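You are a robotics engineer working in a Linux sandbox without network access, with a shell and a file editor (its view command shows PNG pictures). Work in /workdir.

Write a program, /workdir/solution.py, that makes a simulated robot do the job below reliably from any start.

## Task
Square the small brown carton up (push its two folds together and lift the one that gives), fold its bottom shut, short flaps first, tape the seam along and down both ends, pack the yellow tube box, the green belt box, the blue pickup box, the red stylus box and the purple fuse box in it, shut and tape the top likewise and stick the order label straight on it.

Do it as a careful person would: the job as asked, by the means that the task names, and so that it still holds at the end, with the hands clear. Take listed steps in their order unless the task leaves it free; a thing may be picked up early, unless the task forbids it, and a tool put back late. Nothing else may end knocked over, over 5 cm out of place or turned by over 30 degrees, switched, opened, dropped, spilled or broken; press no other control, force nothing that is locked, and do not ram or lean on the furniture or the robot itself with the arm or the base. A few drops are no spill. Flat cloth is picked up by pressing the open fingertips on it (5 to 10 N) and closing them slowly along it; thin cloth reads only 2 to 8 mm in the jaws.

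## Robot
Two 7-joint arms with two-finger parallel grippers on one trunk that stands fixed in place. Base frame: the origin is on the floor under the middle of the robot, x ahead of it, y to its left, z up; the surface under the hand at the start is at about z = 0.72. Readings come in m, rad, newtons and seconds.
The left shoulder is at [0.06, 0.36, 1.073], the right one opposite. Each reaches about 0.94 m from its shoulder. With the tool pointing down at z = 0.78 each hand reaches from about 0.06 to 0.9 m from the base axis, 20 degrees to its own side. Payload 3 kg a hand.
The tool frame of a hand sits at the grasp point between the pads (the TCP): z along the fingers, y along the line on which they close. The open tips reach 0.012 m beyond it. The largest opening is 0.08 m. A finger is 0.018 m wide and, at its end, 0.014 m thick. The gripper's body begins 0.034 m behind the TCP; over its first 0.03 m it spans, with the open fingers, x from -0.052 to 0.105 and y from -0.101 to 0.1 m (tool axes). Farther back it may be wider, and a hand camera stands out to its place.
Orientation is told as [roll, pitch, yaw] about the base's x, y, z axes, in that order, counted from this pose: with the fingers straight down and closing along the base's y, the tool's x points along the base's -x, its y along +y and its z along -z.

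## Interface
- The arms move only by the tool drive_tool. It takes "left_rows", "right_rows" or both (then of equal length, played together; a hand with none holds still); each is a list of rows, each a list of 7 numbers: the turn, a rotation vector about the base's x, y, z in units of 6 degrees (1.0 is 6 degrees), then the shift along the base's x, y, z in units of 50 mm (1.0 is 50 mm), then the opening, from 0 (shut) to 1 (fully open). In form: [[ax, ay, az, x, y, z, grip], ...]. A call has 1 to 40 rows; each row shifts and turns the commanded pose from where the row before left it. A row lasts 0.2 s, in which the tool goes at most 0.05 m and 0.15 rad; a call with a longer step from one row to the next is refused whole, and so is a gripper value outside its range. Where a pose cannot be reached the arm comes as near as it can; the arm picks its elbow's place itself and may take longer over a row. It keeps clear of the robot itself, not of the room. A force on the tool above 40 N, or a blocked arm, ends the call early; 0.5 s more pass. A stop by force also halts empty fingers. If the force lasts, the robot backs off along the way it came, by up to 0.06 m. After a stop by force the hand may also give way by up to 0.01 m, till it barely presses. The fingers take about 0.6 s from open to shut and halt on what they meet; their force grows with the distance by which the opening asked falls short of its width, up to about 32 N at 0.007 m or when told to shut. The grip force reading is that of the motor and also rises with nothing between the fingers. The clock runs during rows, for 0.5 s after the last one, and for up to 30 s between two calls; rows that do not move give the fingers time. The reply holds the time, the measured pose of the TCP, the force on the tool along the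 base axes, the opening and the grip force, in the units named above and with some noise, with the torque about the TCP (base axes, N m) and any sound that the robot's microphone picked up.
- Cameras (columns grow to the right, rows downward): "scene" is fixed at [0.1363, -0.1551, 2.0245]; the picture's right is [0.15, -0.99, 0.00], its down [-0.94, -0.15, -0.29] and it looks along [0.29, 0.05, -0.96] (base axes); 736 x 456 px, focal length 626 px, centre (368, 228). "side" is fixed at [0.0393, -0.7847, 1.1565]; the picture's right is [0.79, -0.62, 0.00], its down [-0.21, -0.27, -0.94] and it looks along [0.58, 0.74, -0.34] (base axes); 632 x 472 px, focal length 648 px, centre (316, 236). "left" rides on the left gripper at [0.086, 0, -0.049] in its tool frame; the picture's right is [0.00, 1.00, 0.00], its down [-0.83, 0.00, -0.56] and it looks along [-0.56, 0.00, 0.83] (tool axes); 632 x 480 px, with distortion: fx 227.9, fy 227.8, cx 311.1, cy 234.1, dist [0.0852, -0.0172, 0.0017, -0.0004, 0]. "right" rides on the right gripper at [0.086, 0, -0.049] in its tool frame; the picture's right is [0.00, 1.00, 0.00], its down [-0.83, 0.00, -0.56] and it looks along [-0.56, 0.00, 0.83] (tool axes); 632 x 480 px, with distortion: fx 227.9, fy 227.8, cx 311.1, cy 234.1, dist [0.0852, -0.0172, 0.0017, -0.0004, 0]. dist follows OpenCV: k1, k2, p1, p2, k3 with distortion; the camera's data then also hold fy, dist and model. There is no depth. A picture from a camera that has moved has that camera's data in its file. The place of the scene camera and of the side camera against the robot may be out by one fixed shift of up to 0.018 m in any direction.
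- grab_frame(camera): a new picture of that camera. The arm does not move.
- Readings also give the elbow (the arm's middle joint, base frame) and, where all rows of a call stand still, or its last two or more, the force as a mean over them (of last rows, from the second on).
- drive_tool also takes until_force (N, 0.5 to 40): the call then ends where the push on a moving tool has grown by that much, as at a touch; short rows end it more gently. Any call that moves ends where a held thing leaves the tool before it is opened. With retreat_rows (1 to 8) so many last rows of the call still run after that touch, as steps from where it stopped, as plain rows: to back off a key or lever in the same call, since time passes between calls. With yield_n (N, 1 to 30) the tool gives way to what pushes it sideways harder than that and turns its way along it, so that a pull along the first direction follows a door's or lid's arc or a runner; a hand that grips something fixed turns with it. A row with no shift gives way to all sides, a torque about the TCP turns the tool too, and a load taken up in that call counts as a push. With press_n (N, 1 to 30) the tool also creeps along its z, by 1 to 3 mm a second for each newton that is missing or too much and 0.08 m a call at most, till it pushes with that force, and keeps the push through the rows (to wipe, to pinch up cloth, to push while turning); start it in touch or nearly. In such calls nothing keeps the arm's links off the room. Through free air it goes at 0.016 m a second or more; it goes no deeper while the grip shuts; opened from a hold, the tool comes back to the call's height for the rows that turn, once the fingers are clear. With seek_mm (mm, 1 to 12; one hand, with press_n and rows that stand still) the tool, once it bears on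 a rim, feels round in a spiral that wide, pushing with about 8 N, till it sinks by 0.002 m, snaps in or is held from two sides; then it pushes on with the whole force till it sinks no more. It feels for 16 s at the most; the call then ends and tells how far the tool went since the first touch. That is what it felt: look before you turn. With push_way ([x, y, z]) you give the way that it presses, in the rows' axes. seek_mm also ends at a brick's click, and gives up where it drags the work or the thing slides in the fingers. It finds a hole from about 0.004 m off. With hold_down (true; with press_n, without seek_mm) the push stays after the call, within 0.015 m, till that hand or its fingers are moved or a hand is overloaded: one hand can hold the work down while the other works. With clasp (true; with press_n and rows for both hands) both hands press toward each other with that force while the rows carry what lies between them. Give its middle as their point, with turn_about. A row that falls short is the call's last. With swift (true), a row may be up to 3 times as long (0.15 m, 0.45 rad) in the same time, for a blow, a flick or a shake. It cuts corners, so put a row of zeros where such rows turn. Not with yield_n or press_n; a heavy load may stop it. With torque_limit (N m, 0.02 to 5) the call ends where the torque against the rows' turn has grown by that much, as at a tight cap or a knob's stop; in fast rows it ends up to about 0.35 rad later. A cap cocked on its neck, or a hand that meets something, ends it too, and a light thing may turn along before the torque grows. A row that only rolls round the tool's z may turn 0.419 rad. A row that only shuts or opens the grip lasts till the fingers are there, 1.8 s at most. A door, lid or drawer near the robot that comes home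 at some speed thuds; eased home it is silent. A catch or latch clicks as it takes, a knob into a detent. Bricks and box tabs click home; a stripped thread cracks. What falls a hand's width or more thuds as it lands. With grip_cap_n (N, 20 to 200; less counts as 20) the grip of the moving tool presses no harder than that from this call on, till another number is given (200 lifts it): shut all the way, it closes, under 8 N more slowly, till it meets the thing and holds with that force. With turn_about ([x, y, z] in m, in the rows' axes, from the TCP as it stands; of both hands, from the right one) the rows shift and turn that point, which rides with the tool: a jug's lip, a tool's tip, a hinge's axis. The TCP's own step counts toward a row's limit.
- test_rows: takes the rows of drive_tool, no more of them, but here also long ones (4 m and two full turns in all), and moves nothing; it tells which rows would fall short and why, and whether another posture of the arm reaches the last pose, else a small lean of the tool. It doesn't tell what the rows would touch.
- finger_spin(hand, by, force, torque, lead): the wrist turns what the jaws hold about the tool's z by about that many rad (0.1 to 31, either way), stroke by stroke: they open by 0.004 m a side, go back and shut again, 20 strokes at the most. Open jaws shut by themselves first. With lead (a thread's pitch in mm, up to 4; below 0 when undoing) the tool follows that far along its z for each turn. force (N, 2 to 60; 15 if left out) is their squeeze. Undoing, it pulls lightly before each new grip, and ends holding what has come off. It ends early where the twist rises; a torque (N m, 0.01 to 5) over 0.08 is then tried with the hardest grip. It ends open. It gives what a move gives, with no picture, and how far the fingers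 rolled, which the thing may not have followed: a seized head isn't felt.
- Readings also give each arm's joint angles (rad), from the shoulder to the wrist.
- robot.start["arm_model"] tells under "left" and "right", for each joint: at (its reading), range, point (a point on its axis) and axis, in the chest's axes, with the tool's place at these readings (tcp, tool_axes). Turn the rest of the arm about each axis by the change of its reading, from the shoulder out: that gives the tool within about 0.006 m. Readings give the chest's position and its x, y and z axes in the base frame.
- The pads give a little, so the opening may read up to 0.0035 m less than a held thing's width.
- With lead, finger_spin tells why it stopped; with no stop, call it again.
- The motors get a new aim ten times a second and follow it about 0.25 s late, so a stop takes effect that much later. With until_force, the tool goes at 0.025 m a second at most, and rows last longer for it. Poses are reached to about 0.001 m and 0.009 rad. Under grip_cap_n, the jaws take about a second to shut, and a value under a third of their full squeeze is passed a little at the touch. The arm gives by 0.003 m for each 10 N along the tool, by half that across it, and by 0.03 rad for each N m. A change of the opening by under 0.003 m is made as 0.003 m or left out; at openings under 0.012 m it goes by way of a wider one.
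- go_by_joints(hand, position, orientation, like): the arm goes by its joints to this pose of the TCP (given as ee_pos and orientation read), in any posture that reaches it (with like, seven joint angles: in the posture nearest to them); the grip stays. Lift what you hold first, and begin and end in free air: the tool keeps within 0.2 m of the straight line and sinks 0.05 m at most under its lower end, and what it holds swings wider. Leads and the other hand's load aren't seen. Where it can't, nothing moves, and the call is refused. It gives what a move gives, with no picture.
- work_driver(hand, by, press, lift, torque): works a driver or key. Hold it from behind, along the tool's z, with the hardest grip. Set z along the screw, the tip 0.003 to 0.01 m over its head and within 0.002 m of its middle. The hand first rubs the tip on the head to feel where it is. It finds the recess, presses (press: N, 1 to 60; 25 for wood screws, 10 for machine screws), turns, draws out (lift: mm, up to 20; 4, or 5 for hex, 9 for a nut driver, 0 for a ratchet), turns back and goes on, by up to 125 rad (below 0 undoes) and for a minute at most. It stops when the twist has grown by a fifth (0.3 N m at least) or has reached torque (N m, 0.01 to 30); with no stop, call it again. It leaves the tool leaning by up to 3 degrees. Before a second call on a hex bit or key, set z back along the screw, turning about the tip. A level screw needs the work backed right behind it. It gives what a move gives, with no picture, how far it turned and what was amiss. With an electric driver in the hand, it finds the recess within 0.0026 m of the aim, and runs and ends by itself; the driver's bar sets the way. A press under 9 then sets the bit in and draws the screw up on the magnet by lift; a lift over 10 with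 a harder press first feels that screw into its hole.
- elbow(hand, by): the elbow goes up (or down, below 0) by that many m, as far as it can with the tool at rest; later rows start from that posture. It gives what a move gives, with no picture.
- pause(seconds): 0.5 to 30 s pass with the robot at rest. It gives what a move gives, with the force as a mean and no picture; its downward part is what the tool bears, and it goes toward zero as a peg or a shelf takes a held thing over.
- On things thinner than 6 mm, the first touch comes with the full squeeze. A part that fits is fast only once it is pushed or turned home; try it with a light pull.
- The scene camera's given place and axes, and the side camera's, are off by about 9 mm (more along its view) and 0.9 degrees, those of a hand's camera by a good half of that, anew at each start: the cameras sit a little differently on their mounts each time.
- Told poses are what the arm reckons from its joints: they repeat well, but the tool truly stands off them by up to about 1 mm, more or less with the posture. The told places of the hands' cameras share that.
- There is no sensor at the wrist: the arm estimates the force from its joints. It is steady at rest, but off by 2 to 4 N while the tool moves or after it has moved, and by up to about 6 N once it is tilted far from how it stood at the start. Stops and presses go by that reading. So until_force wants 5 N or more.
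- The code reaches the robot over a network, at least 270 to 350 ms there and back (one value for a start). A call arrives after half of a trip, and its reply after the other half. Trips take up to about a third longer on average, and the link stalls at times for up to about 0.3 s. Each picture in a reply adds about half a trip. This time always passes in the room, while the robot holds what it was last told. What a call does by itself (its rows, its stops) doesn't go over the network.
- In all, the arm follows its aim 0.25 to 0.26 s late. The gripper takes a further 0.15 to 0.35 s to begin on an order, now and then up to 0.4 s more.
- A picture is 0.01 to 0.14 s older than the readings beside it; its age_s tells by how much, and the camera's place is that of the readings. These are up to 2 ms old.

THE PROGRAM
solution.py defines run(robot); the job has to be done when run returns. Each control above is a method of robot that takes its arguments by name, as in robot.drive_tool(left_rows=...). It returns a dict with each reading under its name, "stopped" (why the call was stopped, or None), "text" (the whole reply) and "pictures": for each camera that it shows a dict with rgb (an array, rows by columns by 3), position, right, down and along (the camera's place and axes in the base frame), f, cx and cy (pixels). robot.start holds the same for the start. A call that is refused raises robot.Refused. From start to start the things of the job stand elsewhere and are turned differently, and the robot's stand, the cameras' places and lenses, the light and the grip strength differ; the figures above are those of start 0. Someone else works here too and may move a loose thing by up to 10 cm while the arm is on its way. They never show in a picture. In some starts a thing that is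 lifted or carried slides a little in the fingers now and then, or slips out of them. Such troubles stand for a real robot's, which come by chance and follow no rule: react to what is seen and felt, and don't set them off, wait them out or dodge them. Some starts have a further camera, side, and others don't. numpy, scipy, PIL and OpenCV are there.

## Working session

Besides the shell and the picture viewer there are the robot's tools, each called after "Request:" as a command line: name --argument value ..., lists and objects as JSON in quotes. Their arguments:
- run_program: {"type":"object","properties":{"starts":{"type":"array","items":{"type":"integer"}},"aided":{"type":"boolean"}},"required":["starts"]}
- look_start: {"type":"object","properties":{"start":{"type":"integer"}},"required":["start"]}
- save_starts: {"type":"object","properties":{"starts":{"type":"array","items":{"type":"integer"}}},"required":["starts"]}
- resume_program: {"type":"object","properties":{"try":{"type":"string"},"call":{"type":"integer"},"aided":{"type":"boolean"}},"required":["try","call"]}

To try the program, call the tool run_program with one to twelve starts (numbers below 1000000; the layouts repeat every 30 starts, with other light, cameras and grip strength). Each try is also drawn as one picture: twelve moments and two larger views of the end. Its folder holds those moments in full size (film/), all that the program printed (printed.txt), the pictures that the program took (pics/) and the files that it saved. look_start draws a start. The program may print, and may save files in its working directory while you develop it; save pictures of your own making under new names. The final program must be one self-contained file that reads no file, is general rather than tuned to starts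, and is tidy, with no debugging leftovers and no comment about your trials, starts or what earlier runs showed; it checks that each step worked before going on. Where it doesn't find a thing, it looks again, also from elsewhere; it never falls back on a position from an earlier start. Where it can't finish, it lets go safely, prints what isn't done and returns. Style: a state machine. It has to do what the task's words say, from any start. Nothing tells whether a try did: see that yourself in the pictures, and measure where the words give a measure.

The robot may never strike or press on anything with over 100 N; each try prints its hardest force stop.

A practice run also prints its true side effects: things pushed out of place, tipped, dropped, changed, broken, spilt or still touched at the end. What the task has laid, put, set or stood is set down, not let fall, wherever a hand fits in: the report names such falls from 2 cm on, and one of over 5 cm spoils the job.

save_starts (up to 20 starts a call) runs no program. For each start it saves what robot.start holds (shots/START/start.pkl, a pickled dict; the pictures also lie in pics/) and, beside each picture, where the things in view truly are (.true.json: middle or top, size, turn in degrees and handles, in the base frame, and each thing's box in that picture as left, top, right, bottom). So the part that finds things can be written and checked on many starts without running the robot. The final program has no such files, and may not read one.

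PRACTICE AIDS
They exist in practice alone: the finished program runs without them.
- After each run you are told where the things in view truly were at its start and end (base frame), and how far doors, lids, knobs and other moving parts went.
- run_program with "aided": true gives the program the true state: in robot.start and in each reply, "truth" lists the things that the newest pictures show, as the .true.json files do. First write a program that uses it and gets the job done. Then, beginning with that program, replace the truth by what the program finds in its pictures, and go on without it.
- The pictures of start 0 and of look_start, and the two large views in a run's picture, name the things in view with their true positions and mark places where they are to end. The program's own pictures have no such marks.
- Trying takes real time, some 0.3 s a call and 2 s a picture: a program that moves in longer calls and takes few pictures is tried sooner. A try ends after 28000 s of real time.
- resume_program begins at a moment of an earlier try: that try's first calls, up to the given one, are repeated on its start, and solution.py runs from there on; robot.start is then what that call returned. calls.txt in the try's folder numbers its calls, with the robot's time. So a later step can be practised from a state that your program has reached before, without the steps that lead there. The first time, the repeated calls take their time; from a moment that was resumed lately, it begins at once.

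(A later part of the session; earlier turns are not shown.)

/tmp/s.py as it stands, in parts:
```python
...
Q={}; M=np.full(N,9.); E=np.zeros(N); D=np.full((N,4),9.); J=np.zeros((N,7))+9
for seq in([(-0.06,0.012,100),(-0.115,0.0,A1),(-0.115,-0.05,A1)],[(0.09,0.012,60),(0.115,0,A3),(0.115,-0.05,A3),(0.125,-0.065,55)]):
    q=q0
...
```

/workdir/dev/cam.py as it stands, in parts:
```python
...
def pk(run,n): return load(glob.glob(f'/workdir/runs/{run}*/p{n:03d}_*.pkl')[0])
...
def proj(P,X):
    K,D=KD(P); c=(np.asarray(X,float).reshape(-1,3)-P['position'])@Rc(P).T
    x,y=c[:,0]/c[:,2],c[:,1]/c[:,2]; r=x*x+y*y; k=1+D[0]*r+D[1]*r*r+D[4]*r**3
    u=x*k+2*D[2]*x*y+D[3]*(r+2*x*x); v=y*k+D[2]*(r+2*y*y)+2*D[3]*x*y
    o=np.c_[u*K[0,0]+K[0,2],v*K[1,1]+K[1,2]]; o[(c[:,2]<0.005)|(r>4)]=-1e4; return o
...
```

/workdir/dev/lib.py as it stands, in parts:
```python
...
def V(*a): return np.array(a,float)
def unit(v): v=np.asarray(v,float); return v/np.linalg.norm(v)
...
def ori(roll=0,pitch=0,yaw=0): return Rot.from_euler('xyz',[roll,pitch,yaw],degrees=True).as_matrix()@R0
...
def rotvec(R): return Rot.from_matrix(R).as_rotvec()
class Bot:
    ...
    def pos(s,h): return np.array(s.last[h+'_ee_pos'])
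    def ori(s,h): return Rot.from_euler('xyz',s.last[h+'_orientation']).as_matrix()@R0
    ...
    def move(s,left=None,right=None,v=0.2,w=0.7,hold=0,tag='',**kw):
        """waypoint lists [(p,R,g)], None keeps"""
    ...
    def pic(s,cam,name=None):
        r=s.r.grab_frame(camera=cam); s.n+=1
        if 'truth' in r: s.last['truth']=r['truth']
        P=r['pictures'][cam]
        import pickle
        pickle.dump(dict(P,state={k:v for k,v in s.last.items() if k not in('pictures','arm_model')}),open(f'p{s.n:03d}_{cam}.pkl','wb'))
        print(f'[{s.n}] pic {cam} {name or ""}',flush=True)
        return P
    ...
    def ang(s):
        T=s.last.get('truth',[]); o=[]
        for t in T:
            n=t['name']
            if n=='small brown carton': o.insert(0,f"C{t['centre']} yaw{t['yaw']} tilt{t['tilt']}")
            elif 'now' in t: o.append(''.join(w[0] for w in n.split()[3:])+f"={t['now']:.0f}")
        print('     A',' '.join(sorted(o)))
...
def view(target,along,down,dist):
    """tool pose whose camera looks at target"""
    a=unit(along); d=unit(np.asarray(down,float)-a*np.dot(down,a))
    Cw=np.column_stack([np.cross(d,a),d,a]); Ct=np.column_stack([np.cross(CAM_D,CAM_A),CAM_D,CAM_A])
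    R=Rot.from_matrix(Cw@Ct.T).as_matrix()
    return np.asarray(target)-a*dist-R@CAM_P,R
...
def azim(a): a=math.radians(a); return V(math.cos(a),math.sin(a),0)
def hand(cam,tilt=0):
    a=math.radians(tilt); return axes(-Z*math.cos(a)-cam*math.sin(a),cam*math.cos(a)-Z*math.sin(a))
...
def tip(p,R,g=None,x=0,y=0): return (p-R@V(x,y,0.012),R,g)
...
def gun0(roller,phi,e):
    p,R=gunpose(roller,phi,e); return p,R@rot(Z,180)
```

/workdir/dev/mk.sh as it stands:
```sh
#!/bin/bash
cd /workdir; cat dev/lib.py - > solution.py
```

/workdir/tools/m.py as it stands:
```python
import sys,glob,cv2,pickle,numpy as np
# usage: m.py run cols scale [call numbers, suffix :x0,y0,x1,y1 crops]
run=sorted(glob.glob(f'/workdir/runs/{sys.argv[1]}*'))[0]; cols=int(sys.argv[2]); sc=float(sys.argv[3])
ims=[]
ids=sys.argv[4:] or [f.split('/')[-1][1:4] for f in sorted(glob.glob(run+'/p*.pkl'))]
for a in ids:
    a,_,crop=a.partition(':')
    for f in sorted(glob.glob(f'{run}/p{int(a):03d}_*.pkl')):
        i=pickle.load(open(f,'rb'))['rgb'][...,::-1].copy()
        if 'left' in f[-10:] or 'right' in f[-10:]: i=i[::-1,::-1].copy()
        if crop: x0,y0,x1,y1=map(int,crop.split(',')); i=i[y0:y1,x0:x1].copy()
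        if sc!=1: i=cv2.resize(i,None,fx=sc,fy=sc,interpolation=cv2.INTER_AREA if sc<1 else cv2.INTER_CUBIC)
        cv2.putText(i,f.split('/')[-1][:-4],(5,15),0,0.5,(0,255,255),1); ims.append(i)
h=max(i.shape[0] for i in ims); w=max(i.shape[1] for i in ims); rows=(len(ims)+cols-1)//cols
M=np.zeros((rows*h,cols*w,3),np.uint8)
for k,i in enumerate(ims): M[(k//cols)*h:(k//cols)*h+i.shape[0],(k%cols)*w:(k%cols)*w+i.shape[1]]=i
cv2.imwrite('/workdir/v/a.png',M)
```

```bash
cd /workdir; grep -v "^     r p" runs/034_start0/printed.txt | head -28 | cut -c1-170; ./k tools/m.py 034 2 2 8:170,150,570,400 10:170,150,570,400 16:100,100,500,400 22:100,100,500,400
```

```text
[1] (-0.112, -0.06, 90) right rows=7 real=21.4 t=133.8 stop=None 
      roller s=-114.9 z=-59.5 defl s=-2.9 z=0.5 w 0.0218 [4.2, 7.3, -4.8] [0.32, -0.35, 0.2]
[2] (np.float64(-0.1101479072090072), -0.036, 90) right rows=5 real=19.5 t=135.7 stop=None ['heard: rip']
      roller s=-113.8 z=-36.5 defl s=-3.7 z=-0.5 w 0.0218 [4.2, 5.8, -6.6] [0.41, -0.69, 0.08]
[3] (np.float64(-0.11074790720900721), -0.02, 105) right rows=8 real=23.7 t=138.1 stop=None 
      roller s=-112.6 z=-20.5 defl s=-1.9 z=-0.5 w 0.022 [3.3, 6.2, -7.2] [0.39, -0.38, 0.03]
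[4] (np.float64(-0.1111479072090072), -0.002, 115) right rows=7 real=20.7 t=140.3 stop=None 
      roller s=-112.8 z=-3.3 defl s=-1.6 z=-1.3 w 0.022 [2.8, 5.1, -5.4] [0.14, -0.56, 0.02]
[5] (-0.05, 0.009, 90) right rows=17 real=45.8 t=144.6 stop=None ['heard: rip, rip']
      roller s=-48.4 z=12.3 defl s=1.6 z=3.3 w 0.0218 [1.1, 6.9, 4.3] [0.23, 0.27, 0.19]
     A C[0.527, -0.245, 0.841] yaw14.0 tilt90 bbf=90 bw=92 fbf=90 lbf=90 ltf=-0 lw=88 rbf=90
[6]  left rows=5 real=17.1 t=146.4 stop=None 
     l p=[0.4199, -0.0761, 0.9461] e=[-1.2  3.  -0.8] er=[-0.2 -0.  -0.1] F=[1.0, -0.8, 0.6] T=[-0.09, -0.2, 0.06] w=0.08 gf=0.0
[7]  left rows=16 real=34.3 t=150.5 stop=None 
     l p=[0.6262, -0.0785, 0.9659] e=[-1.3  1.4  0.2] er=[-0.1 -0.4 -0.6] F=[-0.8, 0.4, -0.7] T=[-0.16, -0.05, 0.3] w=0.08 gf=0.1
[8] pic left 
[9] (0.04, 0.009, 80) right rows=16 real=33.2 t=155.0 stop=None ['heard: rip, rip, rip']
      roller s=39.8 z=11.9 defl s=-0.2 z=2.9 w 0.0218 [-0.2, 7.0, 3.4] [0.22, -0.01, 0.14]
[10] pic left 
[11] left left rows=12 real=26.4 t=158.8 stop=None 
     l p=[0.529, -0.1159, 0.9012] e=[-1.2  1.3  2.4] er=[-0.1 -0.1  0. ] F=[0.7, 0.6, 6.3] T=[-0.3, 0.04, 0.09] w=0.08 gf=0.0
     A C[0.527, -0.245, 0.841] yaw14.0 tilt90 bbf=90 btf=1 bw=92 fbf=90 lbf=90 rbf=90 rw=88
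[12] (0.111, 0.007, 55) right rows=18 real=46.1 t=163.2 stop=None ['heard: rip, rip']
      roller s=112.2 z=6.7 defl s=1.2 z=-0.3 w 0.0218 [-0.1, 6.4, -4.5] [-0.08, 0.17, 0.26]
[13] (0.1145, -0.006, 30) right rows=12 real=34.9 t=166.5 stop=None ['heard: rip']
      roller s=116.2 z=-7.5 defl s=1.7 z=-1.5 w 0.0218 [-0.8, 5.5, -4.6] [-0.04, 0.66, 0.47]
[14] (0.1125, -0.006, 30) right rows=3 real=16.1 t=167.9 stop=None 
      roller s=115.7 z=-8.3 defl s=3.2 z=-2.3 w 0.0218 [-2.1, 4.4, -5.6] [-0.12, 0.77, 0.24]
```

View /workdir/v/a.png

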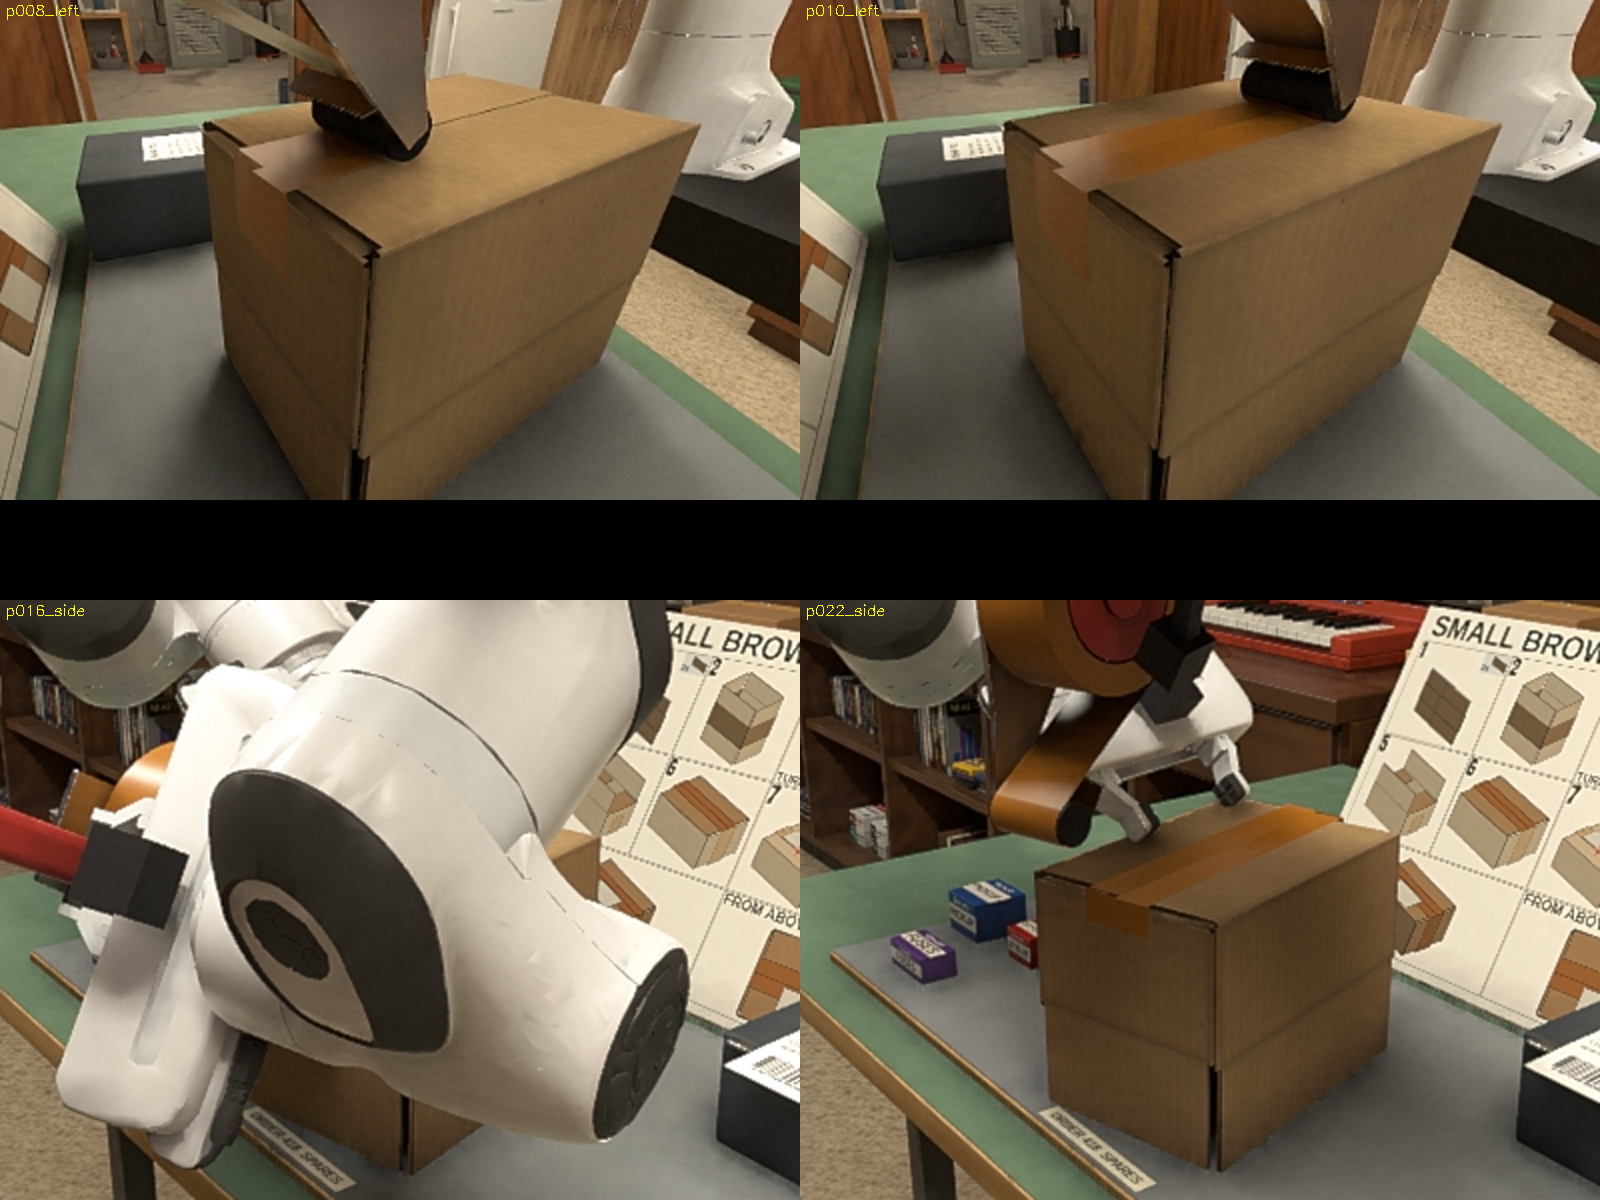

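```bash
cd /workdir; sed -i 's/(-0.115,-0.05,A1)/(-0.115,-0.045,A1)/; s/(0.115,-0.05,A3),(0.125,-0.065,55)/(0.115,-0.045,A3),(0.12,-0.055,52)/' /tmp/s.py; ./k /tmp/s.py 105 32; dev/mk.sh <<'E'
def run(robot):
    b=Bot(robot); b.g['left']=0; b.g['right']=0
    phi=104; c=V(0.5142,-0.177,0.887); L=azim(phi); t=np.cross(Z,L)
    G=lambda s,z,e: gun0(c+t*s+Z*z,phi,e)
    b.p['right'],b.R['right']=G(-0.128,-0.05,90); b.p['left']=b.p['left']+V(0.0005,-0.0013,-0.003)
    rt=b.R['right'].T@(c-t*0.128-Z*0.05-b.p['right'])
    def go(*W,v=0.05,hold=1,**kw):
        b.move(right=[G(*w) for w in W],v=v,hold=hold,tag=str(np.round(W[-1],4)),**kw)
        r=b.pos('right')+b.ori('right')@rt-c; d=r-t*W[-1][0]-Z*W[-1][1]
        print('      roller s=%.1f z=%.1f defl s=%.1f z=%.1f'%(r@t*1e3,r[2]*1e3,d@t*1e3,d[2]*1e3),'er %.2f'%(np.degrees(rotvec(b.ori('right')@b.R['right'].T))@L),'w',b.last['right_gripper_width'],b.last['right_grasp_force'],b.last['right_wrist_force'],b.last['right_ft_torque'])
        return r@t,r[2]
    go((-0.125,-0.07,105),hold=2,grip_cap_n=22)
    for s in (-0.112,-0.109,-0.106,-0.103): go((s,-0.07,105),v=0.03,hold=2)
    go((-0.105,-0.004,105),hold=2)
    go((-0.103,0.005,105),(-0.098,0.0095,100),(-0.09,0.009,85),(-0.05,0.009,85)); b.ang()
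    b.move(left=[(b.p['left']+Z*0.03,None,1),(b.p['left']+Z*0.05+L*0.12,)],tag='')
    p,R=view(c-t*0.09-Z*0.01,unit(-L+0.65*t-0.6*Z),Z,0.2)
    b.move(left=[(p,R,1)],tag=''); b.pic('left')
    go((0.04,0.009,80),v=0.1)
    R=hand(L,45); P=c+0.052*L-t*0.0
    b.move(left=[tip(P+L*0.06+Z*0.06,R,1,x=0.009),tip(P+Z*0.01,R,1,x=0.009),tip(P-Z*0.006,R,1,x=0.009)],v=[0.2,0.1,0.03],tag=''); b.ang()
    go((0.095,0.0098,75),(0.11,0.0098,70),(0.125,0.0,55),(0.125,-0.02,32),(0.125,-0.06,32),v=0.1,hold=2)
    for s in (0.115,0.112,0.109,0.106): go((s,-0.06,32),v=0.03,hold=2)
    go((0.116,-0.064,45),(0.12,-0.07,53))
    go((0.16,-0.05,55),(0.16,0.06,80),v=0.15); b.pic('side'); b.ang()
E
```

```text
(0.46, -0.1)
   phi 165 d=(-0.08,-0.04) score 2.00 marg 0.83 j4 env [62. 69. 72. 47.] err 0.000 j7 -4.2..-2.2
   phi 180 d=(-0.08,-0.04) score 2.00 marg 0.76 j2 env [62. 41. 69. 79.] err 0.000 j7 2.3..4.2
   phi 120 d=(-0.05,-0.04) score 0.38 marg 0.10 j4 env [119. 152. 178.  56.] err 0.000 j7 -3.9..-2.1
   phi 135 d=(-0.05,0.08) score 0.25 marg 0.33 j4 env [62. 76. 49.  5.] err 0.000 j7 -4.0..-2.0
(0.46, 0)
   phi 165 d=(-0.08,-0.04) score 2.00 marg 0.51 j4 env [62. 69. 72. 47.] err 0.000 j7 -4.0..-1.9
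   phi 180 d=(-0.08,-0.04) score 1.37 marg 0.34 j4 env [62. 41. 69. 79.] err 0.000 j7 2.5..4.4
   phi  90 d=(-0.02,0.12) score 0.57 marg 0.14 j5 env [119. 156. 119.  59.] err 0.000 j7 -4.0..-2.1
   phi 105 d=(-0.02,0.12) score 0.45 marg 0.11 j4 env [119. 177. 113.  44.] err 0.000 j7 -3.9..-1.9
(0.51, -0.2)
   phi 180 d=(-0.08,-0.04) score 2.00 marg 0.67 j6 env [62. 41. 69. 79.] err 0.000 j7 2.2..4.1
   phi 165 d=(-0.08,-0.04) score 2.00 marg 0.73 j6 env [62. 69. 72. 47.] err 0.000 j7 -4.3..-2.3
   phi 120 d=(-0.05,-0.04) score 1.14 marg 0.44 j4 env [ 62. 113. 148.  23.] err 0.000 j7 -4.2..-2.1
   phi 105 d=(-0.02,-0.04) score 0.56 marg 0.23 j4 env [ 62.  78. 195.  11.] err 0.000 j7 -4.1..-2.1
(0.56, -0.2)
   phi 180 d=(-0.08,-0.04) score 1.79 marg 0.45 j4 env [62. 41. 69. 79.] err 0.000 j7 2.2..4.1
   phi 165 d=(-0.08,-0.04) score 1.59 marg 0.40 j4 env [62. 69. 72. 47.] err 0.000 j7 -4.1..-2.1
   phi 120 d=(-0.05,0.08) score 1.14 marg 0.40 j4 env [ 62. 122.  57.  23.] err 0.000 j7 -4.0..-1.9
   phi 105 d=(-0.05,-0.04) score 0.96 marg 0.24 j4 env [119. 119. 219.  69.] err 0.000 j7 -3.9..-2.0
(0.56, 0)
   phi  90 d=(-0.02,0.12) score 1.31 marg 0.33 j5 env [119. 156. 119.  59.] err 0.000 j7 -3.9..-1.9
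   phi 120 d=(-0.05,0.00) score 1.14 marg 0.32 j4 env [ 62.  87. 112.  23.] err 0.000 j7 -3.9..-1.8
   phi 105 d=(-0.05,0.12) score 1.05 marg 0.26 j4 env [119. 158. 113.  69.] err 0.000 j7 -3.9..-1.7
   phi  75 d=(-0.02,0.00) score 0.53 marg 0.13 j5 env [119.  97. 186.  63.] err 0.000 j7 -4.0..-2.1
(0.66, -0.2)
   phi  90 d=(-0.02,0.00) score 1.08 marg 0.27 j4 env [119. 115. 220.  59.] err 0.000 j7 -3.8..-1.7
   phi  60 d=(0.01,0.04) score 1.06 marg 0.27 j4 env [119.  99. 125.  55.] err 0.000 j7 -4.0..-2.0
   phi  75 d=(-0.02,0.12) score 0.90 marg 0.22 j4 env [119. 155.  95.  63.] err 0.000 j7 -3.9..-1.9
   phi  45 d=(0.04,-0.04) score 0.25 marg 0.08 j5 env [119.  67. 150.  56.] err 0.000 j7 -4.1..-2.1
(0.66, -0.1)
   phi  75 d=(-0.02,0.12) score 1.51 marg 0.46 j5 env [62. 98. 53. 30.] err 0.000 j7 -4.4..-2.0
   phi  90 d=(-0.05,0.12) score 1.17 marg 0.29 j4 env [119. 151. 119.  84.] err 0.000 j7 -3.9..-1.8
   phi  60 d=(0.01,-0.04) score 0.70 marg 0.29 j5 env [ 62.  14. 151.  22.] err 0.000 j7 -4.2..-2.1
   phi 105 d=(-0.05,-0.04) score -0.44 marg -0.11 j4 env [ 62.  70. 195.  38.] err 0.003 j7 -3.9..-1.6
(0.66, 0)
   phi  75 d=(-0.02,0.00) score 1.51 marg 0.43 j4 env [ 62.  45. 164.  30.] err 0.000 j7 -4.3..-2.0
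   phi  90 d=(-0.05,0.04) score 1.31 marg 0.33 j4 env [119. 140. 184.  84.] err 0.000 j7 -3.9..-1.7
   phi  60 d=(0.01,-0.04) score 0.32 marg 0.08 j5 env [119.  71. 187.  55.] err 0.000 j7 -4.3..-2.1
   phi 105 d=(-0.08,0.00) score -1.77 marg 0.25 j4 env [120. 133. 186.  93.] err 0.000 j7 -3.8..-1.7
```

Request:
resume_program --try "runs/030_start0" --call 50 --aided true

```text
start 0: the program ran to its end; ended at 176 s after 20 calls; force stops 0; side effects: sc carton back bottom is still touched; sc gun is still touched; picture: runs/035_start0/film.png
truly, at the start (base frame, m): small brown carton middle [0.528, -0.084, 0.732], turned -90.0 degrees; yellow tube box middle [0.679, 0.102, 0.747], turned -90.0 degrees; small brown carton inside top [0.491, -0.084, 0.801], turned -90.0 degrees; green belt box middle [0.599, 0.103, 0.741], turned -90.0 degrees; blue pickup box middle [0.514, 0.148, 0.747], turned -90.0 degrees; red stylus box middle [0.513, 0.068, 0.743], turned -90.0 degrees; purple fuse box middle [0.434, 0.104, 0.741], turned -90.0 degrees; order label middle [0.614, -0.41, 0.805], turned -90.0 degrees; small brown carton back wall middle [0.527, -0.219, 0.74], turned to 178.0 degrees (shut 90.0, open 0.0); small brown carton back top flap middle [0.604, -0.22, 0.74], turned to 0.0 degrees (shut 90.0, open 0.0); small brown carton right wall middle [0.527, -0.252, 0.734], turned to 2.0 degrees (shut 90.0, open 0.0); small brown carton right top flap middle [0.6, -0.252, 0.734], turned to -0.0 degrees (shut 90.0, open 0.0); packing job board middle [0.552, -0.202, 0.725], turned -90.0 degrees; small brown carton back bottom flap middle [0.449, -0.219, 0.74], turned to 0.0 degrees (shut 90.0, open 0.0); small brown carton right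 bottom flap middle [0.453, -0.251, 0.734], turned to -0.0 degrees (shut 90.0, open 0.0); label feeder middle [0.652, -0.41, 0.767], turned -90.0 degrees
truly, at the end (base frame, m): small brown carton middle [0.528, -0.246, 0.841], turned 14.0 degrees; yellow tube box middle [0.679, 0.102, 0.747], turned -90.0 degrees; small brown carton inside top [0.511, -0.178, 0.879], turned 14.0 degrees; blue pickup box middle [0.514, 0.148, 0.747], turned -90.0 degrees; red stylus box middle [0.513, 0.068, 0.743], turned -90.0 degrees; purple fuse box middle [0.434, 0.104, 0.741], turned -90.0 degrees; order label middle [0.614, -0.41, 0.805], turned -90.0 degrees; small brown carton back bottom flap middle [0.508, -0.143, 0.884], turned to 90.3 degrees (shut 90.0, open 0.0); small brown carton back wall middle [0.5, -0.11, 0.841], turned to 92.5 degrees (shut 90.0, open 0.0); red tape gun middle [0.384, -0.21, 1.093], turned 9.0 degrees; small brown carton right bottom flap middle [0.579, -0.16, 0.881], turned to 90.0 degrees (shut 90.0, open 0.0); small brown carton left bottom flap middle [0.449, -0.195, 0.881], turned to 90.0 degrees (shut 90.0, open 0.0); small brown carton front bottom flap middle [0.52, -0.212, 0.884], turned to 90.3 degrees (shut 90.0, open 0.0); small brown carton right wall middle [0.613, -0.153, 0.841], turned to 87.5 degrees (shut 90.0, open 0.0); small brown carton left wall middle [0.415, -0.202, 0.841], turned to 87.5 degrees (shut 90.0, open 0.0); small brown carton back top flap middle [0.5, -0.11, 0.764], turned to 0.8 degrees (shut 90.0, open 0.0)
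truly, parts that move: small brown carton back wall turns from 90 (shut) to 0 (open) degrees: 178 at the start, 92.5 to 178 on the way, 92.5 at the end; small brown carton back top flap turns from 90 (shut) to 0 (open) degrees: 0 at the start, 0 to 0.8 on the way, 0.8 at the end; small brown carton right wall turns from 90 (shut) to 0 (open) degrees: 2 at the start, 2 to 87.5 on the way, 87.5 at the end; small brown carton right top flap turns from 90 (shut) to 0 (open) degrees: -0 at the start, -0 to -0 on the way, -0 at the end; small brown carton back bottom flap turns from 90 (shut) to 0 (open) degrees: 0 at the start, 0 to 90.3 on the way, 90.3 at the end; small brown carton right bottom flap turns from 90 (shut) to 0 (open) degrees: -0 at the start, -0 to 90 on the way, 90 at the end; small brown carton left bottom flap turns from 90 (shut) to 0 (open) degrees: 89.7 at the start, 89.7 to 90 on the way, 90 at the end; small brown carton left wall turns from 90 (shut) to 0 (open) degrees: 87.5 at the start, 87.5 to 87.5 on the way, 87.5 at the end
0.5006, -0.1234, 0.901] e=[-0.5  1.1  5.2] er=[-0.3 -0.2  0.1] F=[0.7, -0.5, 12.8] T=[-0.22, 0.38, 0.16] w=0.0796 gf=0.0
     A C[0.527, -0.246, 0.841] yaw14.0 tilt90 bbf=90 bw=92 fbf=90 lbf=90 lw=88 rbf=90 rw=88
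[13] [ 0.125 -0.06  32.   ] right rows=19 real=48.6 t=164.5 stop=None ['heard: rip']
     r p=[0.2658, -0.2542, 0.9521] e=[-1.2 -0.1  1. ] er=[-0.1  0.4 -0.1] F=[-0.13, 4.6, -5.31] T=[0.08, 0.17, 0.19] w=0.0218 gf=18.2
      roller s=127.1 z=-60.0 defl s=2.1 z=-0.0 er 0.43 w 0.0218 18.2 [-0.2, 4.2, -4.8] [0.08, 0.17, 0.19]
[14] [ 0.115 -0.06  32.   ] right rows=4 real=14.6 t=166.2 stop=None 
     r p=[0.2757, -0.2518, 0.9521] e=[-1.  -0.1  1. ] er=[-0.1  0.7 -0.2] F=[-1.9, 5.95, -6.32] T=[0.09, 0.36, 0.13] w=0.022 gf=18.4
      roller s=117.4 z=-60.5 defl s=2.4 z=-0.5 er 0.66 w 0.022 18.4 [-1.6, 6.3, -6.3] [0.09, 0.36, 0.13]
[15] [ 0.112 -0.06  32.   ] right rows=3 real=13.2 t=167.6 stop=None 
     r p=[0.2788, -0.2509, 0.9521] e=[-0.8  0.1  1. ] er=[-0.2  0.9 -0.1] F=[-2.11, 5.41, -6.43] T=[-0.01, 0.59, 0.22] w=0.0224 gf=19.0
      roller s=114.7 z=-61.1 defl s=2.7 z=-1.1 er 0.89 w 0.0224 19.0 [-1.8, 5.1, -6.5] [-0.01, 0.59, 0.22]
[16] [ 0.109 -0.06  32.   ] right rows=3 real=12.0 t=169.1 stop=None 
     r p=[0.2814, -0.2503, 0.9517] e=[-1.1 -0.1  0.6] er=[-0.3  0.7 -0. ] F=[-2.67, 4.96, -6.52] T=[0.06, 0.74, 0.31] w=0.0227 gf=20.7
      roller s=111.6 z=-61.1 defl s=2.6 z=-1.1 er 0.72 w 0.0227 20.7 [-2.5, 5.2, -7.0] [0.06, 0.74, 0.31]
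[17] [ 0.106 -0.06  32.   ] right rows=3 real=12.2 t=170.5 stop=None 
     r p=[0.2837, -0.2493, 0.9523] e=[-1.7  0.2  1.2] er=[-0.2  0.9  0. ] F=[-3.65, 5.32, -5.37] T=[-0.1, 0.72, 0.13] w=0.0231 gf=22.2
      roller s=109.6 z=-60.9 defl s=3.6 z=-0.9 er 0.89 w 0.0231 22.2 [-3.7, 5.5, -5.5] [-0.1, 0.72, 0.13]
[18] [ 0.12 -0.07 53.  ] right rows=7 real=15.5 t=172.7 stop=None 
     r p=[0.322, -0.2394, 0.9821] e=[-1.6  0.6  1.4] er=[-0.2  0.2  0.1] F=[-4.2, 2.0, -3.0] T=[0.06, 0.32, 0.02] w=0.0231 gf=21.5
      roller s=122.2 z=-69.0 defl s=2.2 z=1.0 er 0.29 w 0.0231 21.5 [-4.2, 2.0, -3.0] [0.06, 0.32, 0.02]
[19] [1.6e-01 6.0e-02 8.0e+01] right rows=8 real=22.6 t=175.2 stop=None 
     r p=[0.3645, -0.2297, 1.1304] e=[-0.9 -0.1  1.1] er=[ 0.  -0.3 -0.5] F=[1.3, 4.8, -4.6] T=[0.07, 0.14, 0.28] w=0.0218 gf=18.0
      roller s=159.8 z=61.1 defl s=-0.2 z=1.1 er -0.30 w 0.0218 18.0 [1.3, 4.8, -4.6] [0.07, 0.14, 0.28]
[20] pic side 
     A C[0.528, -0.246, 0.841] yaw14.0 tilt90 bbf=90 bw=92 fbf=90 lbf=90 lw=88 rbf=90 rw=88
```

```bash
cd /workdir; grep -v "^     r p" runs/035_start0/printed.txt | head -22 | cut -c1-190; ./k tools/m.py 035 2 2 10:170,150,570,400 20:100,100,500,400
```

```text
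[1] [-1.25e-01 -7.00e-02  1.05e+02] right rows=8 real=25.2 t=134.0 stop=None 
      roller s=-124.5 z=-70.1 defl s=0.5 z=-0.1 er -0.17 w 0.0218 19.1 [1.3, 5.8, -3.9] [-0.26, 0.0, 0.37]
[2] [-1.12e-01 -7.00e-02  1.05e+02] right rows=5 real=17.7 t=135.9 stop=None 
      roller s=-114.5 z=-70.4 defl s=-2.5 z=-0.4 er -0.80 w 0.022 19.2 [4.4, 6.4, -5.8] [0.36, -0.5, 0.14]
[3] [-1.09e-01 -7.00e-02  1.05e+02] right rows=3 real=12.8 t=137.3 stop=None 
      roller s=-111.8 z=-69.8 defl s=-2.8 z=0.2 er -0.80 w 0.0222 20.0 [4.0, 7.7, -5.6] [0.37, -0.45, 0.17]
[4] [-1.06e-01 -7.00e-02  1.05e+02] right rows=3 real=13.4 t=138.7 stop=None 
      roller s=-109.1 z=-70.0 defl s=-3.1 z=-0.0 er -0.97 w 0.0225 21.1 [5.5, 8.4, -4.5] [0.31, -0.59, 0.29]
[5] [-1.03e-01 -7.00e-02  1.05e+02] right rows=3 real=16.5 t=140.7 stop=None 
      roller s=-106.6 z=-70.0 defl s=-3.6 z=0.0 er -1.09 w 0.0227 19.4 [3.9, 6.2, -4.7] [0.14, -0.38, 0.19]
[6] [-1.05e-01 -4.00e-03  1.05e+02] right rows=9 real=22.8 t=143.4 stop=None 
      roller s=-105.8 z=-4.0 defl s=-0.8 z=0.0 er -0.40 w 0.0227 19.6 [1.9, 6.0, -5.8] [0.37, -0.32, 0.08]
[7] [-5.0e-02  9.0e-03  8.5e+01] right rows=15 real=32.0 t=147.7 stop=None ['heard: rip, rip']
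      roller s=-48.3 z=12.6 defl s=1.7 z=3.6 er 0.32 w 0.0224 18.8 [-0.1, 4.8, 1.9] [0.12, 0.19, 0.13]
     A C[0.527, -0.245, 0.841] yaw14.0 tilt90 bbf=90 bw=92 fbf=90 lbf=90 ltf=-0 lw=88 rbf=90
[8]  left rows=5 real=15.8 t=149.6 stop=None 
     l p=[0.4206, -0.0762, 0.9459] e=[-0.5  2.9 -1. ] er=[-0.1 -0.  -0.1] F=[0.6, -0.4, -0.5] T=[-0.02, -0.07, 0.29] w=0.0796 gf=0.2
[9]  left rows=16 real=31.2 t=153.6 stop=None 
     l p=[0.6268, -0.0785, 0.9652] e=[-0.7  1.4 -0.5] er=[-0.  -0.1 -0.5] F=[-0.8, -0.5, -1.4] T=[-0.22, -0.07, 0.24] w=0.0796 gf=0.1
[10] pic left 
[11] [4.e-02 9.e-03 8.e+01] right rows=7 real=23.4 t=156.4 stop=None ['heard: rip']
      roller s=41.2 z=12.7 defl s=1.2 z=3.7 er 0.21 w 0.0218 18.0 [1.3, 4.2, 5.4] [-0.04, 0.06, 0.29]
```

View /workdir/v/a.png

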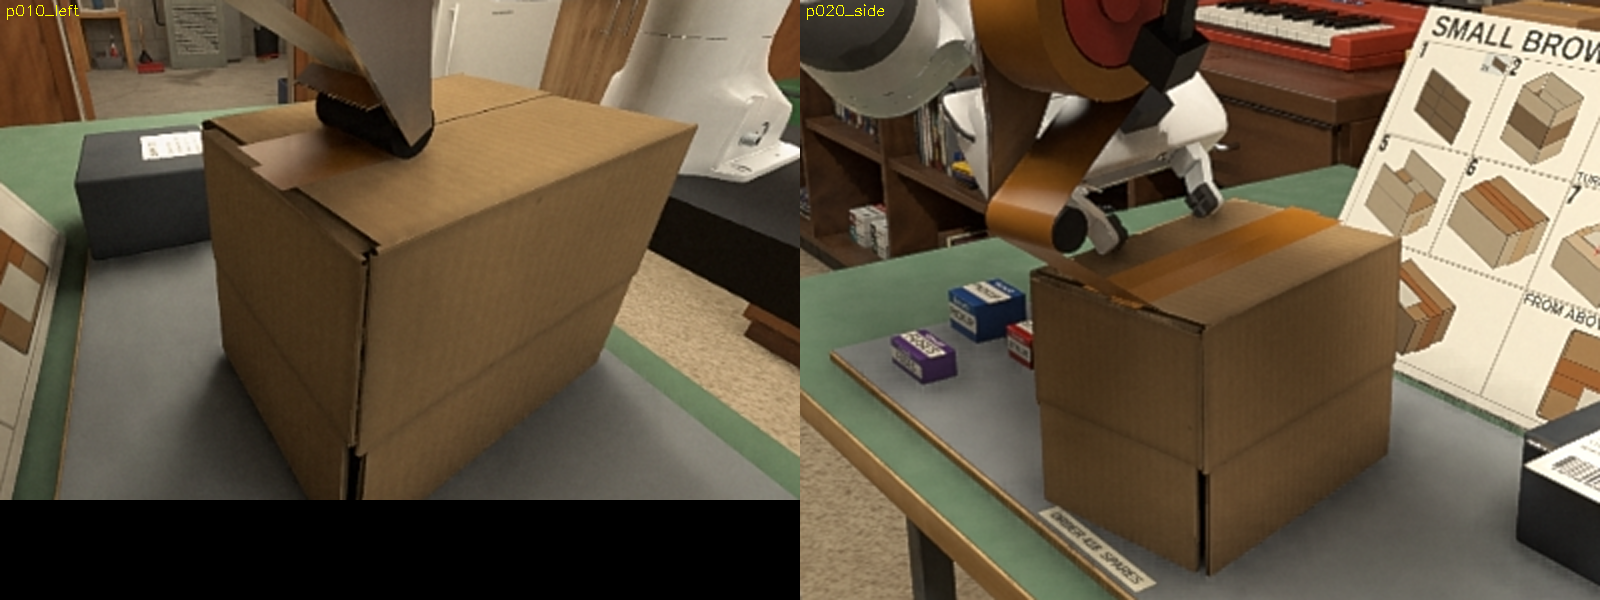

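```bash
cd /workdir; python3 - <<'E'
s=open('solution.py').read()
i=s.index("    go((-0.125,-0.07,105)")
s=s[:i]+'''    go((-0.125,-0.066,113),hold=1)
    go((-0.1095,-0.066,113),v=0.03,hold=3)
    go((-0.1095,-0.045,113),v=0.03,hold=1)
    go((-0.1095,-0.004,113),(-0.107,0.005,110),(-0.1,0.0095,100),(-0.09,0.009,85),(-0.05,0.009,85))
    b.move(left=[(b.p['left']+Z*0.03,None,1),(b.p['left']+Z*0.05+L*0.12,)],tag='')
    p,R=view(c-t*0.1-Z*0.03,unit(-L+1.0*t-0.6*Z),Z,0.19)
    b.move(left=[(p,R,1)],tag=''); b.pic('left')
    go((0.04,0.009,80),v=0.1)
    R=hand(L,45); P=c+0.052*L-t*0.0
    b.move(left=[tip(P+L*0.06+Z*0.06,R,1,x=0.009),tip(P+Z*0.01,R,1,x=0.009),tip(P-Z*0.006,R,1,x=0.009)],v=[0.2,0.1,0.03],tag='')
    go((0.095,0.0098,75),(0.11,0.0098,70),(0.125,0.0,55),(0.125,-0.02,30),(0.125,-0.03,30),v=0.1,hold=2)
    go((0.1105,-0.03,30),v=0.03,hold=2); b.pic('scene')
    go((0.1105,-0.066,30),v=0.03,hold=2)
    go((0.115,-0.068,45),(0.118,-0.072,53))
    go((0.16,-0.05,55),(0.16,0.1,80),v=0.15); b.pic('side'); b.ang()
'''
open('solution.py','w').write(s)
E
```

```text
(no output)
```

Request:
resume_program --try "runs/030_start0" --call 50 --aided true

```text
start 0: the program ran to its end; ended at 172 s after 16 calls; force stops 0; side effects: sc carton back bottom is still touched; sc gun is still touched; picture: runs/036_start0/film.png
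truly, at the start (base frame, m): small brown carton middle [0.528, -0.084, 0.732], turned -90.0 degrees; yellow tube box middle [0.679, 0.102, 0.747], turned -90.0 degrees; small brown carton inside top [0.491, -0.084, 0.801], turned -90.0 degrees; green belt box middle [0.599, 0.103, 0.741], turned -90.0 degrees; blue pickup box middle [0.514, 0.148, 0.747], turned -90.0 degrees; red stylus box middle [0.513, 0.068, 0.743], turned -90.0 degrees; purple fuse box middle [0.434, 0.104, 0.741], turned -90.0 degrees; order label middle [0.614, -0.41, 0.805], turned -90.0 degrees; small brown carton back wall middle [0.527, -0.219, 0.74], turned to 178.0 degrees (shut 90.0, open 0.0); small brown carton back top flap middle [0.604, -0.22, 0.74], turned to 0.0 degrees (shut 90.0, open 0.0); small brown carton right wall middle [0.527, -0.252, 0.734], turned to 2.0 degrees (shut 90.0, open 0.0); small brown carton right top flap middle [0.6, -0.252, 0.734], turned to -0.0 degrees (shut 90.0, open 0.0); packing job board middle [0.552, -0.202, 0.725], turned -90.0 degrees; small brown carton back bottom flap middle [0.449, -0.219, 0.74], turned to 0.0 degrees (shut 90.0, open 0.0); small brown carton right bottom flap middle [0.453, -0.251, 0.734], turned to -0.0 degrees (shut 90.0, open 0.0); label feeder middle [0.652, -0.41, 0.767], turned -90.0 degrees
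truly, at the end (base frame, m): small brown carton middle [0.529, -0.246, 0.841], turned 14.0 degrees; yellow tube box middle [0.679, 0.102, 0.747], turned -90.0 degrees; small brown carton inside top [0.512, -0.179, 0.879], turned 14.0 degrees; blue pickup box middle [0.514, 0.148, 0.747], turned -90.0 degrees; red stylus box middle [0.513, 0.068, 0.743], turned -90.0 degrees; purple fuse box middle [0.434, 0.104, 0.741], turned -90.0 degrees; order label middle [0.614, -0.41, 0.805], turned -90.0 degrees; small brown carton back bottom flap middle [0.509, -0.144, 0.884], turned to 90.3 degrees (shut 90.0, open 0.0); small brown carton back wall middle [0.5, -0.11, 0.841], turned to 92.5 degrees (shut 90.0, open 0.0); red tape gun middle [0.383, -0.21, 1.136], turned 12.0 degrees; small brown carton right bottom flap middle [0.58, -0.16, 0.881], turned to 90.0 degrees (shut 90.0, open 0.0); small brown carton left bottom flap middle [0.449, -0.196, 0.881], turned to 90.0 degrees (shut 90.0, open 0.0); small brown carton front bottom flap middle [0.52, -0.213, 0.884], turned to 90.3 degrees (shut 90.0, open 0.0); small brown carton right wall middle [0.613, -0.153, 0.841], turned to 87.5 degrees (shut 90.0, open 0.0); small brown carton left wall middle [0.416, -0.203, 0.841], turned to 87.5 degrees (shut 90.0, open 0.0); small brown carton back top flap middle [0.5, -0.11, 0.764], turned to 0.5 degrees (shut 90.0, open 0.0)
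truly, parts that move: small brown carton back wall turns from 90 (shut) to 0 (open) degrees: 178 at the start, 92.5 to 178 on the way, 92.5 at the end; small brown carton back top flap turns from 90 (shut) to 0 (open) degrees: 0 at the start, 0 to 1.1 on the way, 0.5 at the end; small brown carton right wall turns from 90 (shut) to 0 (open) degrees: 2 at the start, 2 to 87.5 on the way, 87.5 at the end; small brown carton right top flap turns from 90 (shut) to 0 (open) degrees: -0 at the start, -0 to -0 on the way, -0 at the end; small brown carton back bottom flap turns from 90 (shut) to 0 (open) degrees: 0 at the start, 0 to 90.3 on the way, 90.3 at the end; small brown carton right bottom flap turns from 90 (shut) to 0 (open) degrees: -0 at the start, -0 to 90 on the way, 90 at the end; small brown carton left bottom flap turns from 90 (shut) to 0 (open) degrees: 89.7 at the start, 89.7 to 90 on the way, 90 at the end; small brown carton left wall turns from 90 (shut) to 0 (open) degrees: 87.5 at the start, 87.5 to 87.5 on the way, 87.5 at the end
] er=[ 0.2  0.1 -0.2] F=[1.3, -0.3, -1.6] T=[0.02, 0.07, 0.17] w=0.08 gf=0.0
[6]  left rows=17 real=35.7 t=149.8 stop=None 
     l p=[0.6505, -0.0843, 0.9362] e=[ 0.1  3.3 -0.3] er=[-0.1 -0.1 -0.1] F=[-1.7, 0.4, -0.6] T=[-0.14, -0.18, 0.31] w=0.08 gf=0.2
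[7] pic left 
[8] [4.e-02 9.e-03 8.e+01] right rows=7 real=15.3 t=152.5 stop=None ['heard: rip, rip']
     r p=[0.4808, -0.2007, 1.0813] e=[-1.  -0.2  3. ] er=[-0.2  0.  -0.3] F=[-0.2, 5.8, 2.7] T=[0.16, 0.12, 0.13] w=0.0218 gf=31.6
      roller s=41.1 z=12.0 defl s=1.1 z=3.0 er 0.04 w 0.0218 31.6 [-0.2, 5.8, 2.7] [0.16, 0.12, 0.13]
[9]  left rows=13 real=25.6 t=156.0 stop=None 
     l p=[0.501, -0.1222, 0.9012] e=[-0.1  2.3  5.4] er=[-0.  -0.2  0.1] F=[3.1, 0.2, 12.6] T=[-0.23, 0.29, 0.12] w=0.08 gf=0.0
[10] [ 0.125 -0.03  30.   ] right rows=18 real=41.8 t=160.9 stop=None ['heard: rip']
     r p=[0.2619, -0.2554, 0.9774] e=[-1.  -0.3  1. ] er=[-0.   0.1 -0.2] F=[2.28, 6.61, -5.63] T=[0.17, 0.27, 0.52] w=0.0218 gf=31.6
      roller s=126.2 z=-29.3 defl s=1.2 z=0.7 er 0.14 w 0.0218 31.6 [2.9, 6.0, -5.7] [0.17, 0.27, 0.52]
[11] [ 0.1105 -0.03   30.    ] right rows=5 real=12.3 t=162.8 stop=None ['heard: rip']
     r p=[0.2746, -0.2521, 0.9775] e=[-2.3 -0.5  1.1] er=[-0.3  1.4  0.2] F=[-5.32, 4.57, -4.41] T=[-0.14, 0.96, 0.31] w=0.022 gf=32.3
      roller s=115.9 z=-32.2 defl s=5.4 z=-2.2 er 1.40 w 0.022 32.3 [-5.1, 4.7, -4.3] [-0.14, 0.96, 0.31]
[12] pic scene 
[13] [ 0.1105 -0.066  30.    ] right rows=8 real=19.5 t=165.7 stop=None ['heard: rip']
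     r p=[0.2748, -0.2518, 0.9416] e=[-2.1 -0.2  1.2] er=[-0.3  1.2 -0.1] F=[-6.61, 4.58, -4.65] T=[-0.05, 0.94, -0.04] w=0.022 gf=31.9
      roller s=115.3 z=-67.8 defl s=4.8 z=-1.8 er 1.28 w 0.022 31.9 [-7.2, 4.1, -4.7] [-0.05, 0.94, -0.04]
[14] [ 0.118 -0.072 53.   ] right rows=9 real=17.9 t=168.3 stop=None 
     r p=[0.3217, -0.2396, 0.9814] e=[-3.8 -0.1  2.7] er=[-0.2  0.8  0.1] F=[-12.2, 2.4, 3.6] T=[-0.22, 0.59, 0.08] w=0.022 gf=32.5
      roller s=124.1 z=-70.4 defl s=6.1 z=1.6 er 0.80 w 0.022 32.5 [-12.2, 2.4, 3.6] [-0.22, 0.59, 0.08]
[15] [ 0.16  0.1  80.  ] right rows=10 real=19.2 t=171.2 stop=None ['heard: snap']
     r p=[0.3645, -0.2299, 1.1706] e=[-0.9 -0.3  1.3] er=[-0.  -0.3 -0.4] F=[0.2, 6.4, -6.4] T=[0.18, 0.2, 0.15] w=0.0218 gf=32.1
      roller s=159.9 z=101.3 defl s=-0.1 z=1.3 er -0.30 w 0.0218 32.1 [0.2, 6.4, -6.4] [0.18, 0.2, 0.15]
[16] pic side 
     A C[0.529, -0.246, 0.841] yaw14.0 tilt90 bbf=90 btf=0 bw=92 fbf=90 lbf=90 lw=88 rbf=90 rw=88
```

```bash
cd /workdir; grep -v "^     [rl] p" runs/036_start0/printed.txt | cut -c1-170; cat > /tmp/t.py <<'E'
from lib import *
from cam import *
import sys,glob
phi=104; c=V(0.5142,-0.177,0.887); L=azim(phi); t=np.cross(Z,L)
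def rect(P,s,res=0.0003):
    zs=np.arange(0.015,-0.1,-res); ls=np.arange(-0.08,0.08,res)
    G=c+t*s+zs[:,None,None]*Z+ls[None,:,None]*L
    uv=proj(P,G.reshape(-1,3)).reshape(len(zs),len(ls),2).astype(np.float32)
    im=cv2.remap(P['rgb'][...,::-1].copy(),uv[...,0],uv[...,1],cv2.INTER_CUBIC)
    im=np.clip(im*2.,0,255).astype(np.uint8)
    for l in np.arange(-0.09,0.011,0.01):
        k=int((0.015-l)/res); cv2.line(im,(0,k),(12,k),(255,255,0)); cv2.putText(im,'%d'%round(l*1000),(14,k+4),0,0.4,(255,255,0))
    return im
n=[int(f.split('/p')[-1][:3]) for f in sorted(glob.glob('runs/036*/p*.pkl'))]
a=np.hstack([rect(pk('034',8),-0.1035),rect(pk('036',n[0]),-0.1035),rect(pk('036',n[-1]),0.1035)])
cv2.imwrite('v/a.png',a)
E
./k /tmp/t.py
```

```text
[1] [-1.25e-01 -6.60e-02  1.13e+02] right rows=9 real=24.4 t=134.2 stop=None 
      roller s=-124.4 z=-67.0 defl s=0.6 z=-1.0 er -0.09 w 0.0218 31.6 [0.3, 7.3, -4.6] [0.08, -0.07, 0.3]
[2] [-1.095e-01 -6.600e-02  1.130e+02] right rows=6 real=17.2 t=136.3 stop=None 
      roller s=-114.4 z=-67.0 defl s=-4.9 z=-1.0 er -1.41 w 0.0218 31.6 [5.4, 6.4, -5.5] [0.52, -0.92, 0.02]
[3] [-1.095e-01 -4.500e-02  1.130e+02] right rows=5 real=16.8 t=138.1 stop=None 
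      roller s=-113.0 z=-46.0 defl s=-3.5 z=-1.0 er -1.07 w 0.0218 32.0 [5.1, 6.5, -7.3] [0.47, -0.73, -0.04]
[4] [-5.0e-02  9.0e-03  8.5e+01] right rows=23 real=40.6 t=143.6 stop=None ['heard: rip, rip, rip']
      roller s=-47.5 z=12.1 defl s=2.5 z=3.1 er 0.49 w 0.0218 31.3 [1.2, 6.3, 2.8] [0.2, 0.03, 0.23]
[5]  left rows=5 real=13.5 t=145.4 stop=None 
[6]  left rows=17 real=35.7 t=149.8 stop=None 
[7] pic left 
[8] [4.e-02 9.e-03 8.e+01] right rows=7 real=15.3 t=152.5 stop=None ['heard: rip, rip']
      roller s=41.1 z=12.0 defl s=1.1 z=3.0 er 0.04 w 0.0218 31.6 [-0.2, 5.8, 2.7] [0.16, 0.12, 0.13]
[9]  left rows=13 real=25.6 t=156.0 stop=None 
[10] [ 0.125 -0.03  30.   ] right rows=18 real=41.8 t=160.9 stop=None ['heard: rip']
      roller s=126.2 z=-29.3 defl s=1.2 z=0.7 er 0.14 w 0.0218 31.6 [2.9, 6.0, -5.7] [0.17, 0.27, 0.52]
[11] [ 0.1105 -0.03   30.    ] right rows=5 real=12.3 t=162.8 stop=None ['heard: rip']
      roller s=115.9 z=-32.2 defl s=5.4 z=-2.2 er 1.40 w 0.022 32.3 [-5.1, 4.7, -4.3] [-0.14, 0.96, 0.31]
[12] pic scene 
[13] [ 0.1105 -0.066  30.    ] right rows=8 real=19.5 t=165.7 stop=None ['heard: rip']
      roller s=115.3 z=-67.8 defl s=4.8 z=-1.8 er 1.28 w 0.022 31.9 [-7.2, 4.1, -4.7] [-0.05, 0.94, -0.04]
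[14] [ 0.118 -0.072 53.   ] right rows=9 real=17.9 t=168.3 stop=None 
      roller s=124.1 z=-70.4 defl s=6.1 z=1.6 er 0.80 w 0.022 32.5 [-12.2, 2.4, 3.6] [-0.22, 0.59, 0.08]
[15] [ 0.16  0.1  80.  ] right rows=10 real=19.2 t=171.2 stop=None ['heard: snap']
      roller s=159.9 z=101.3 defl s=-0.1 z=1.3 er -0.30 w 0.0218 32.1 [0.2, 6.4, -6.4] [0.18, 0.2, 0.15]
[16] pic side 
     A C[0.529, -0.246, 0.841] yaw14.0 tilt90 bbf=90 btf=0 bw=92 fbf=90 lbf=90 lw=88 rbf=90 rw=88
```

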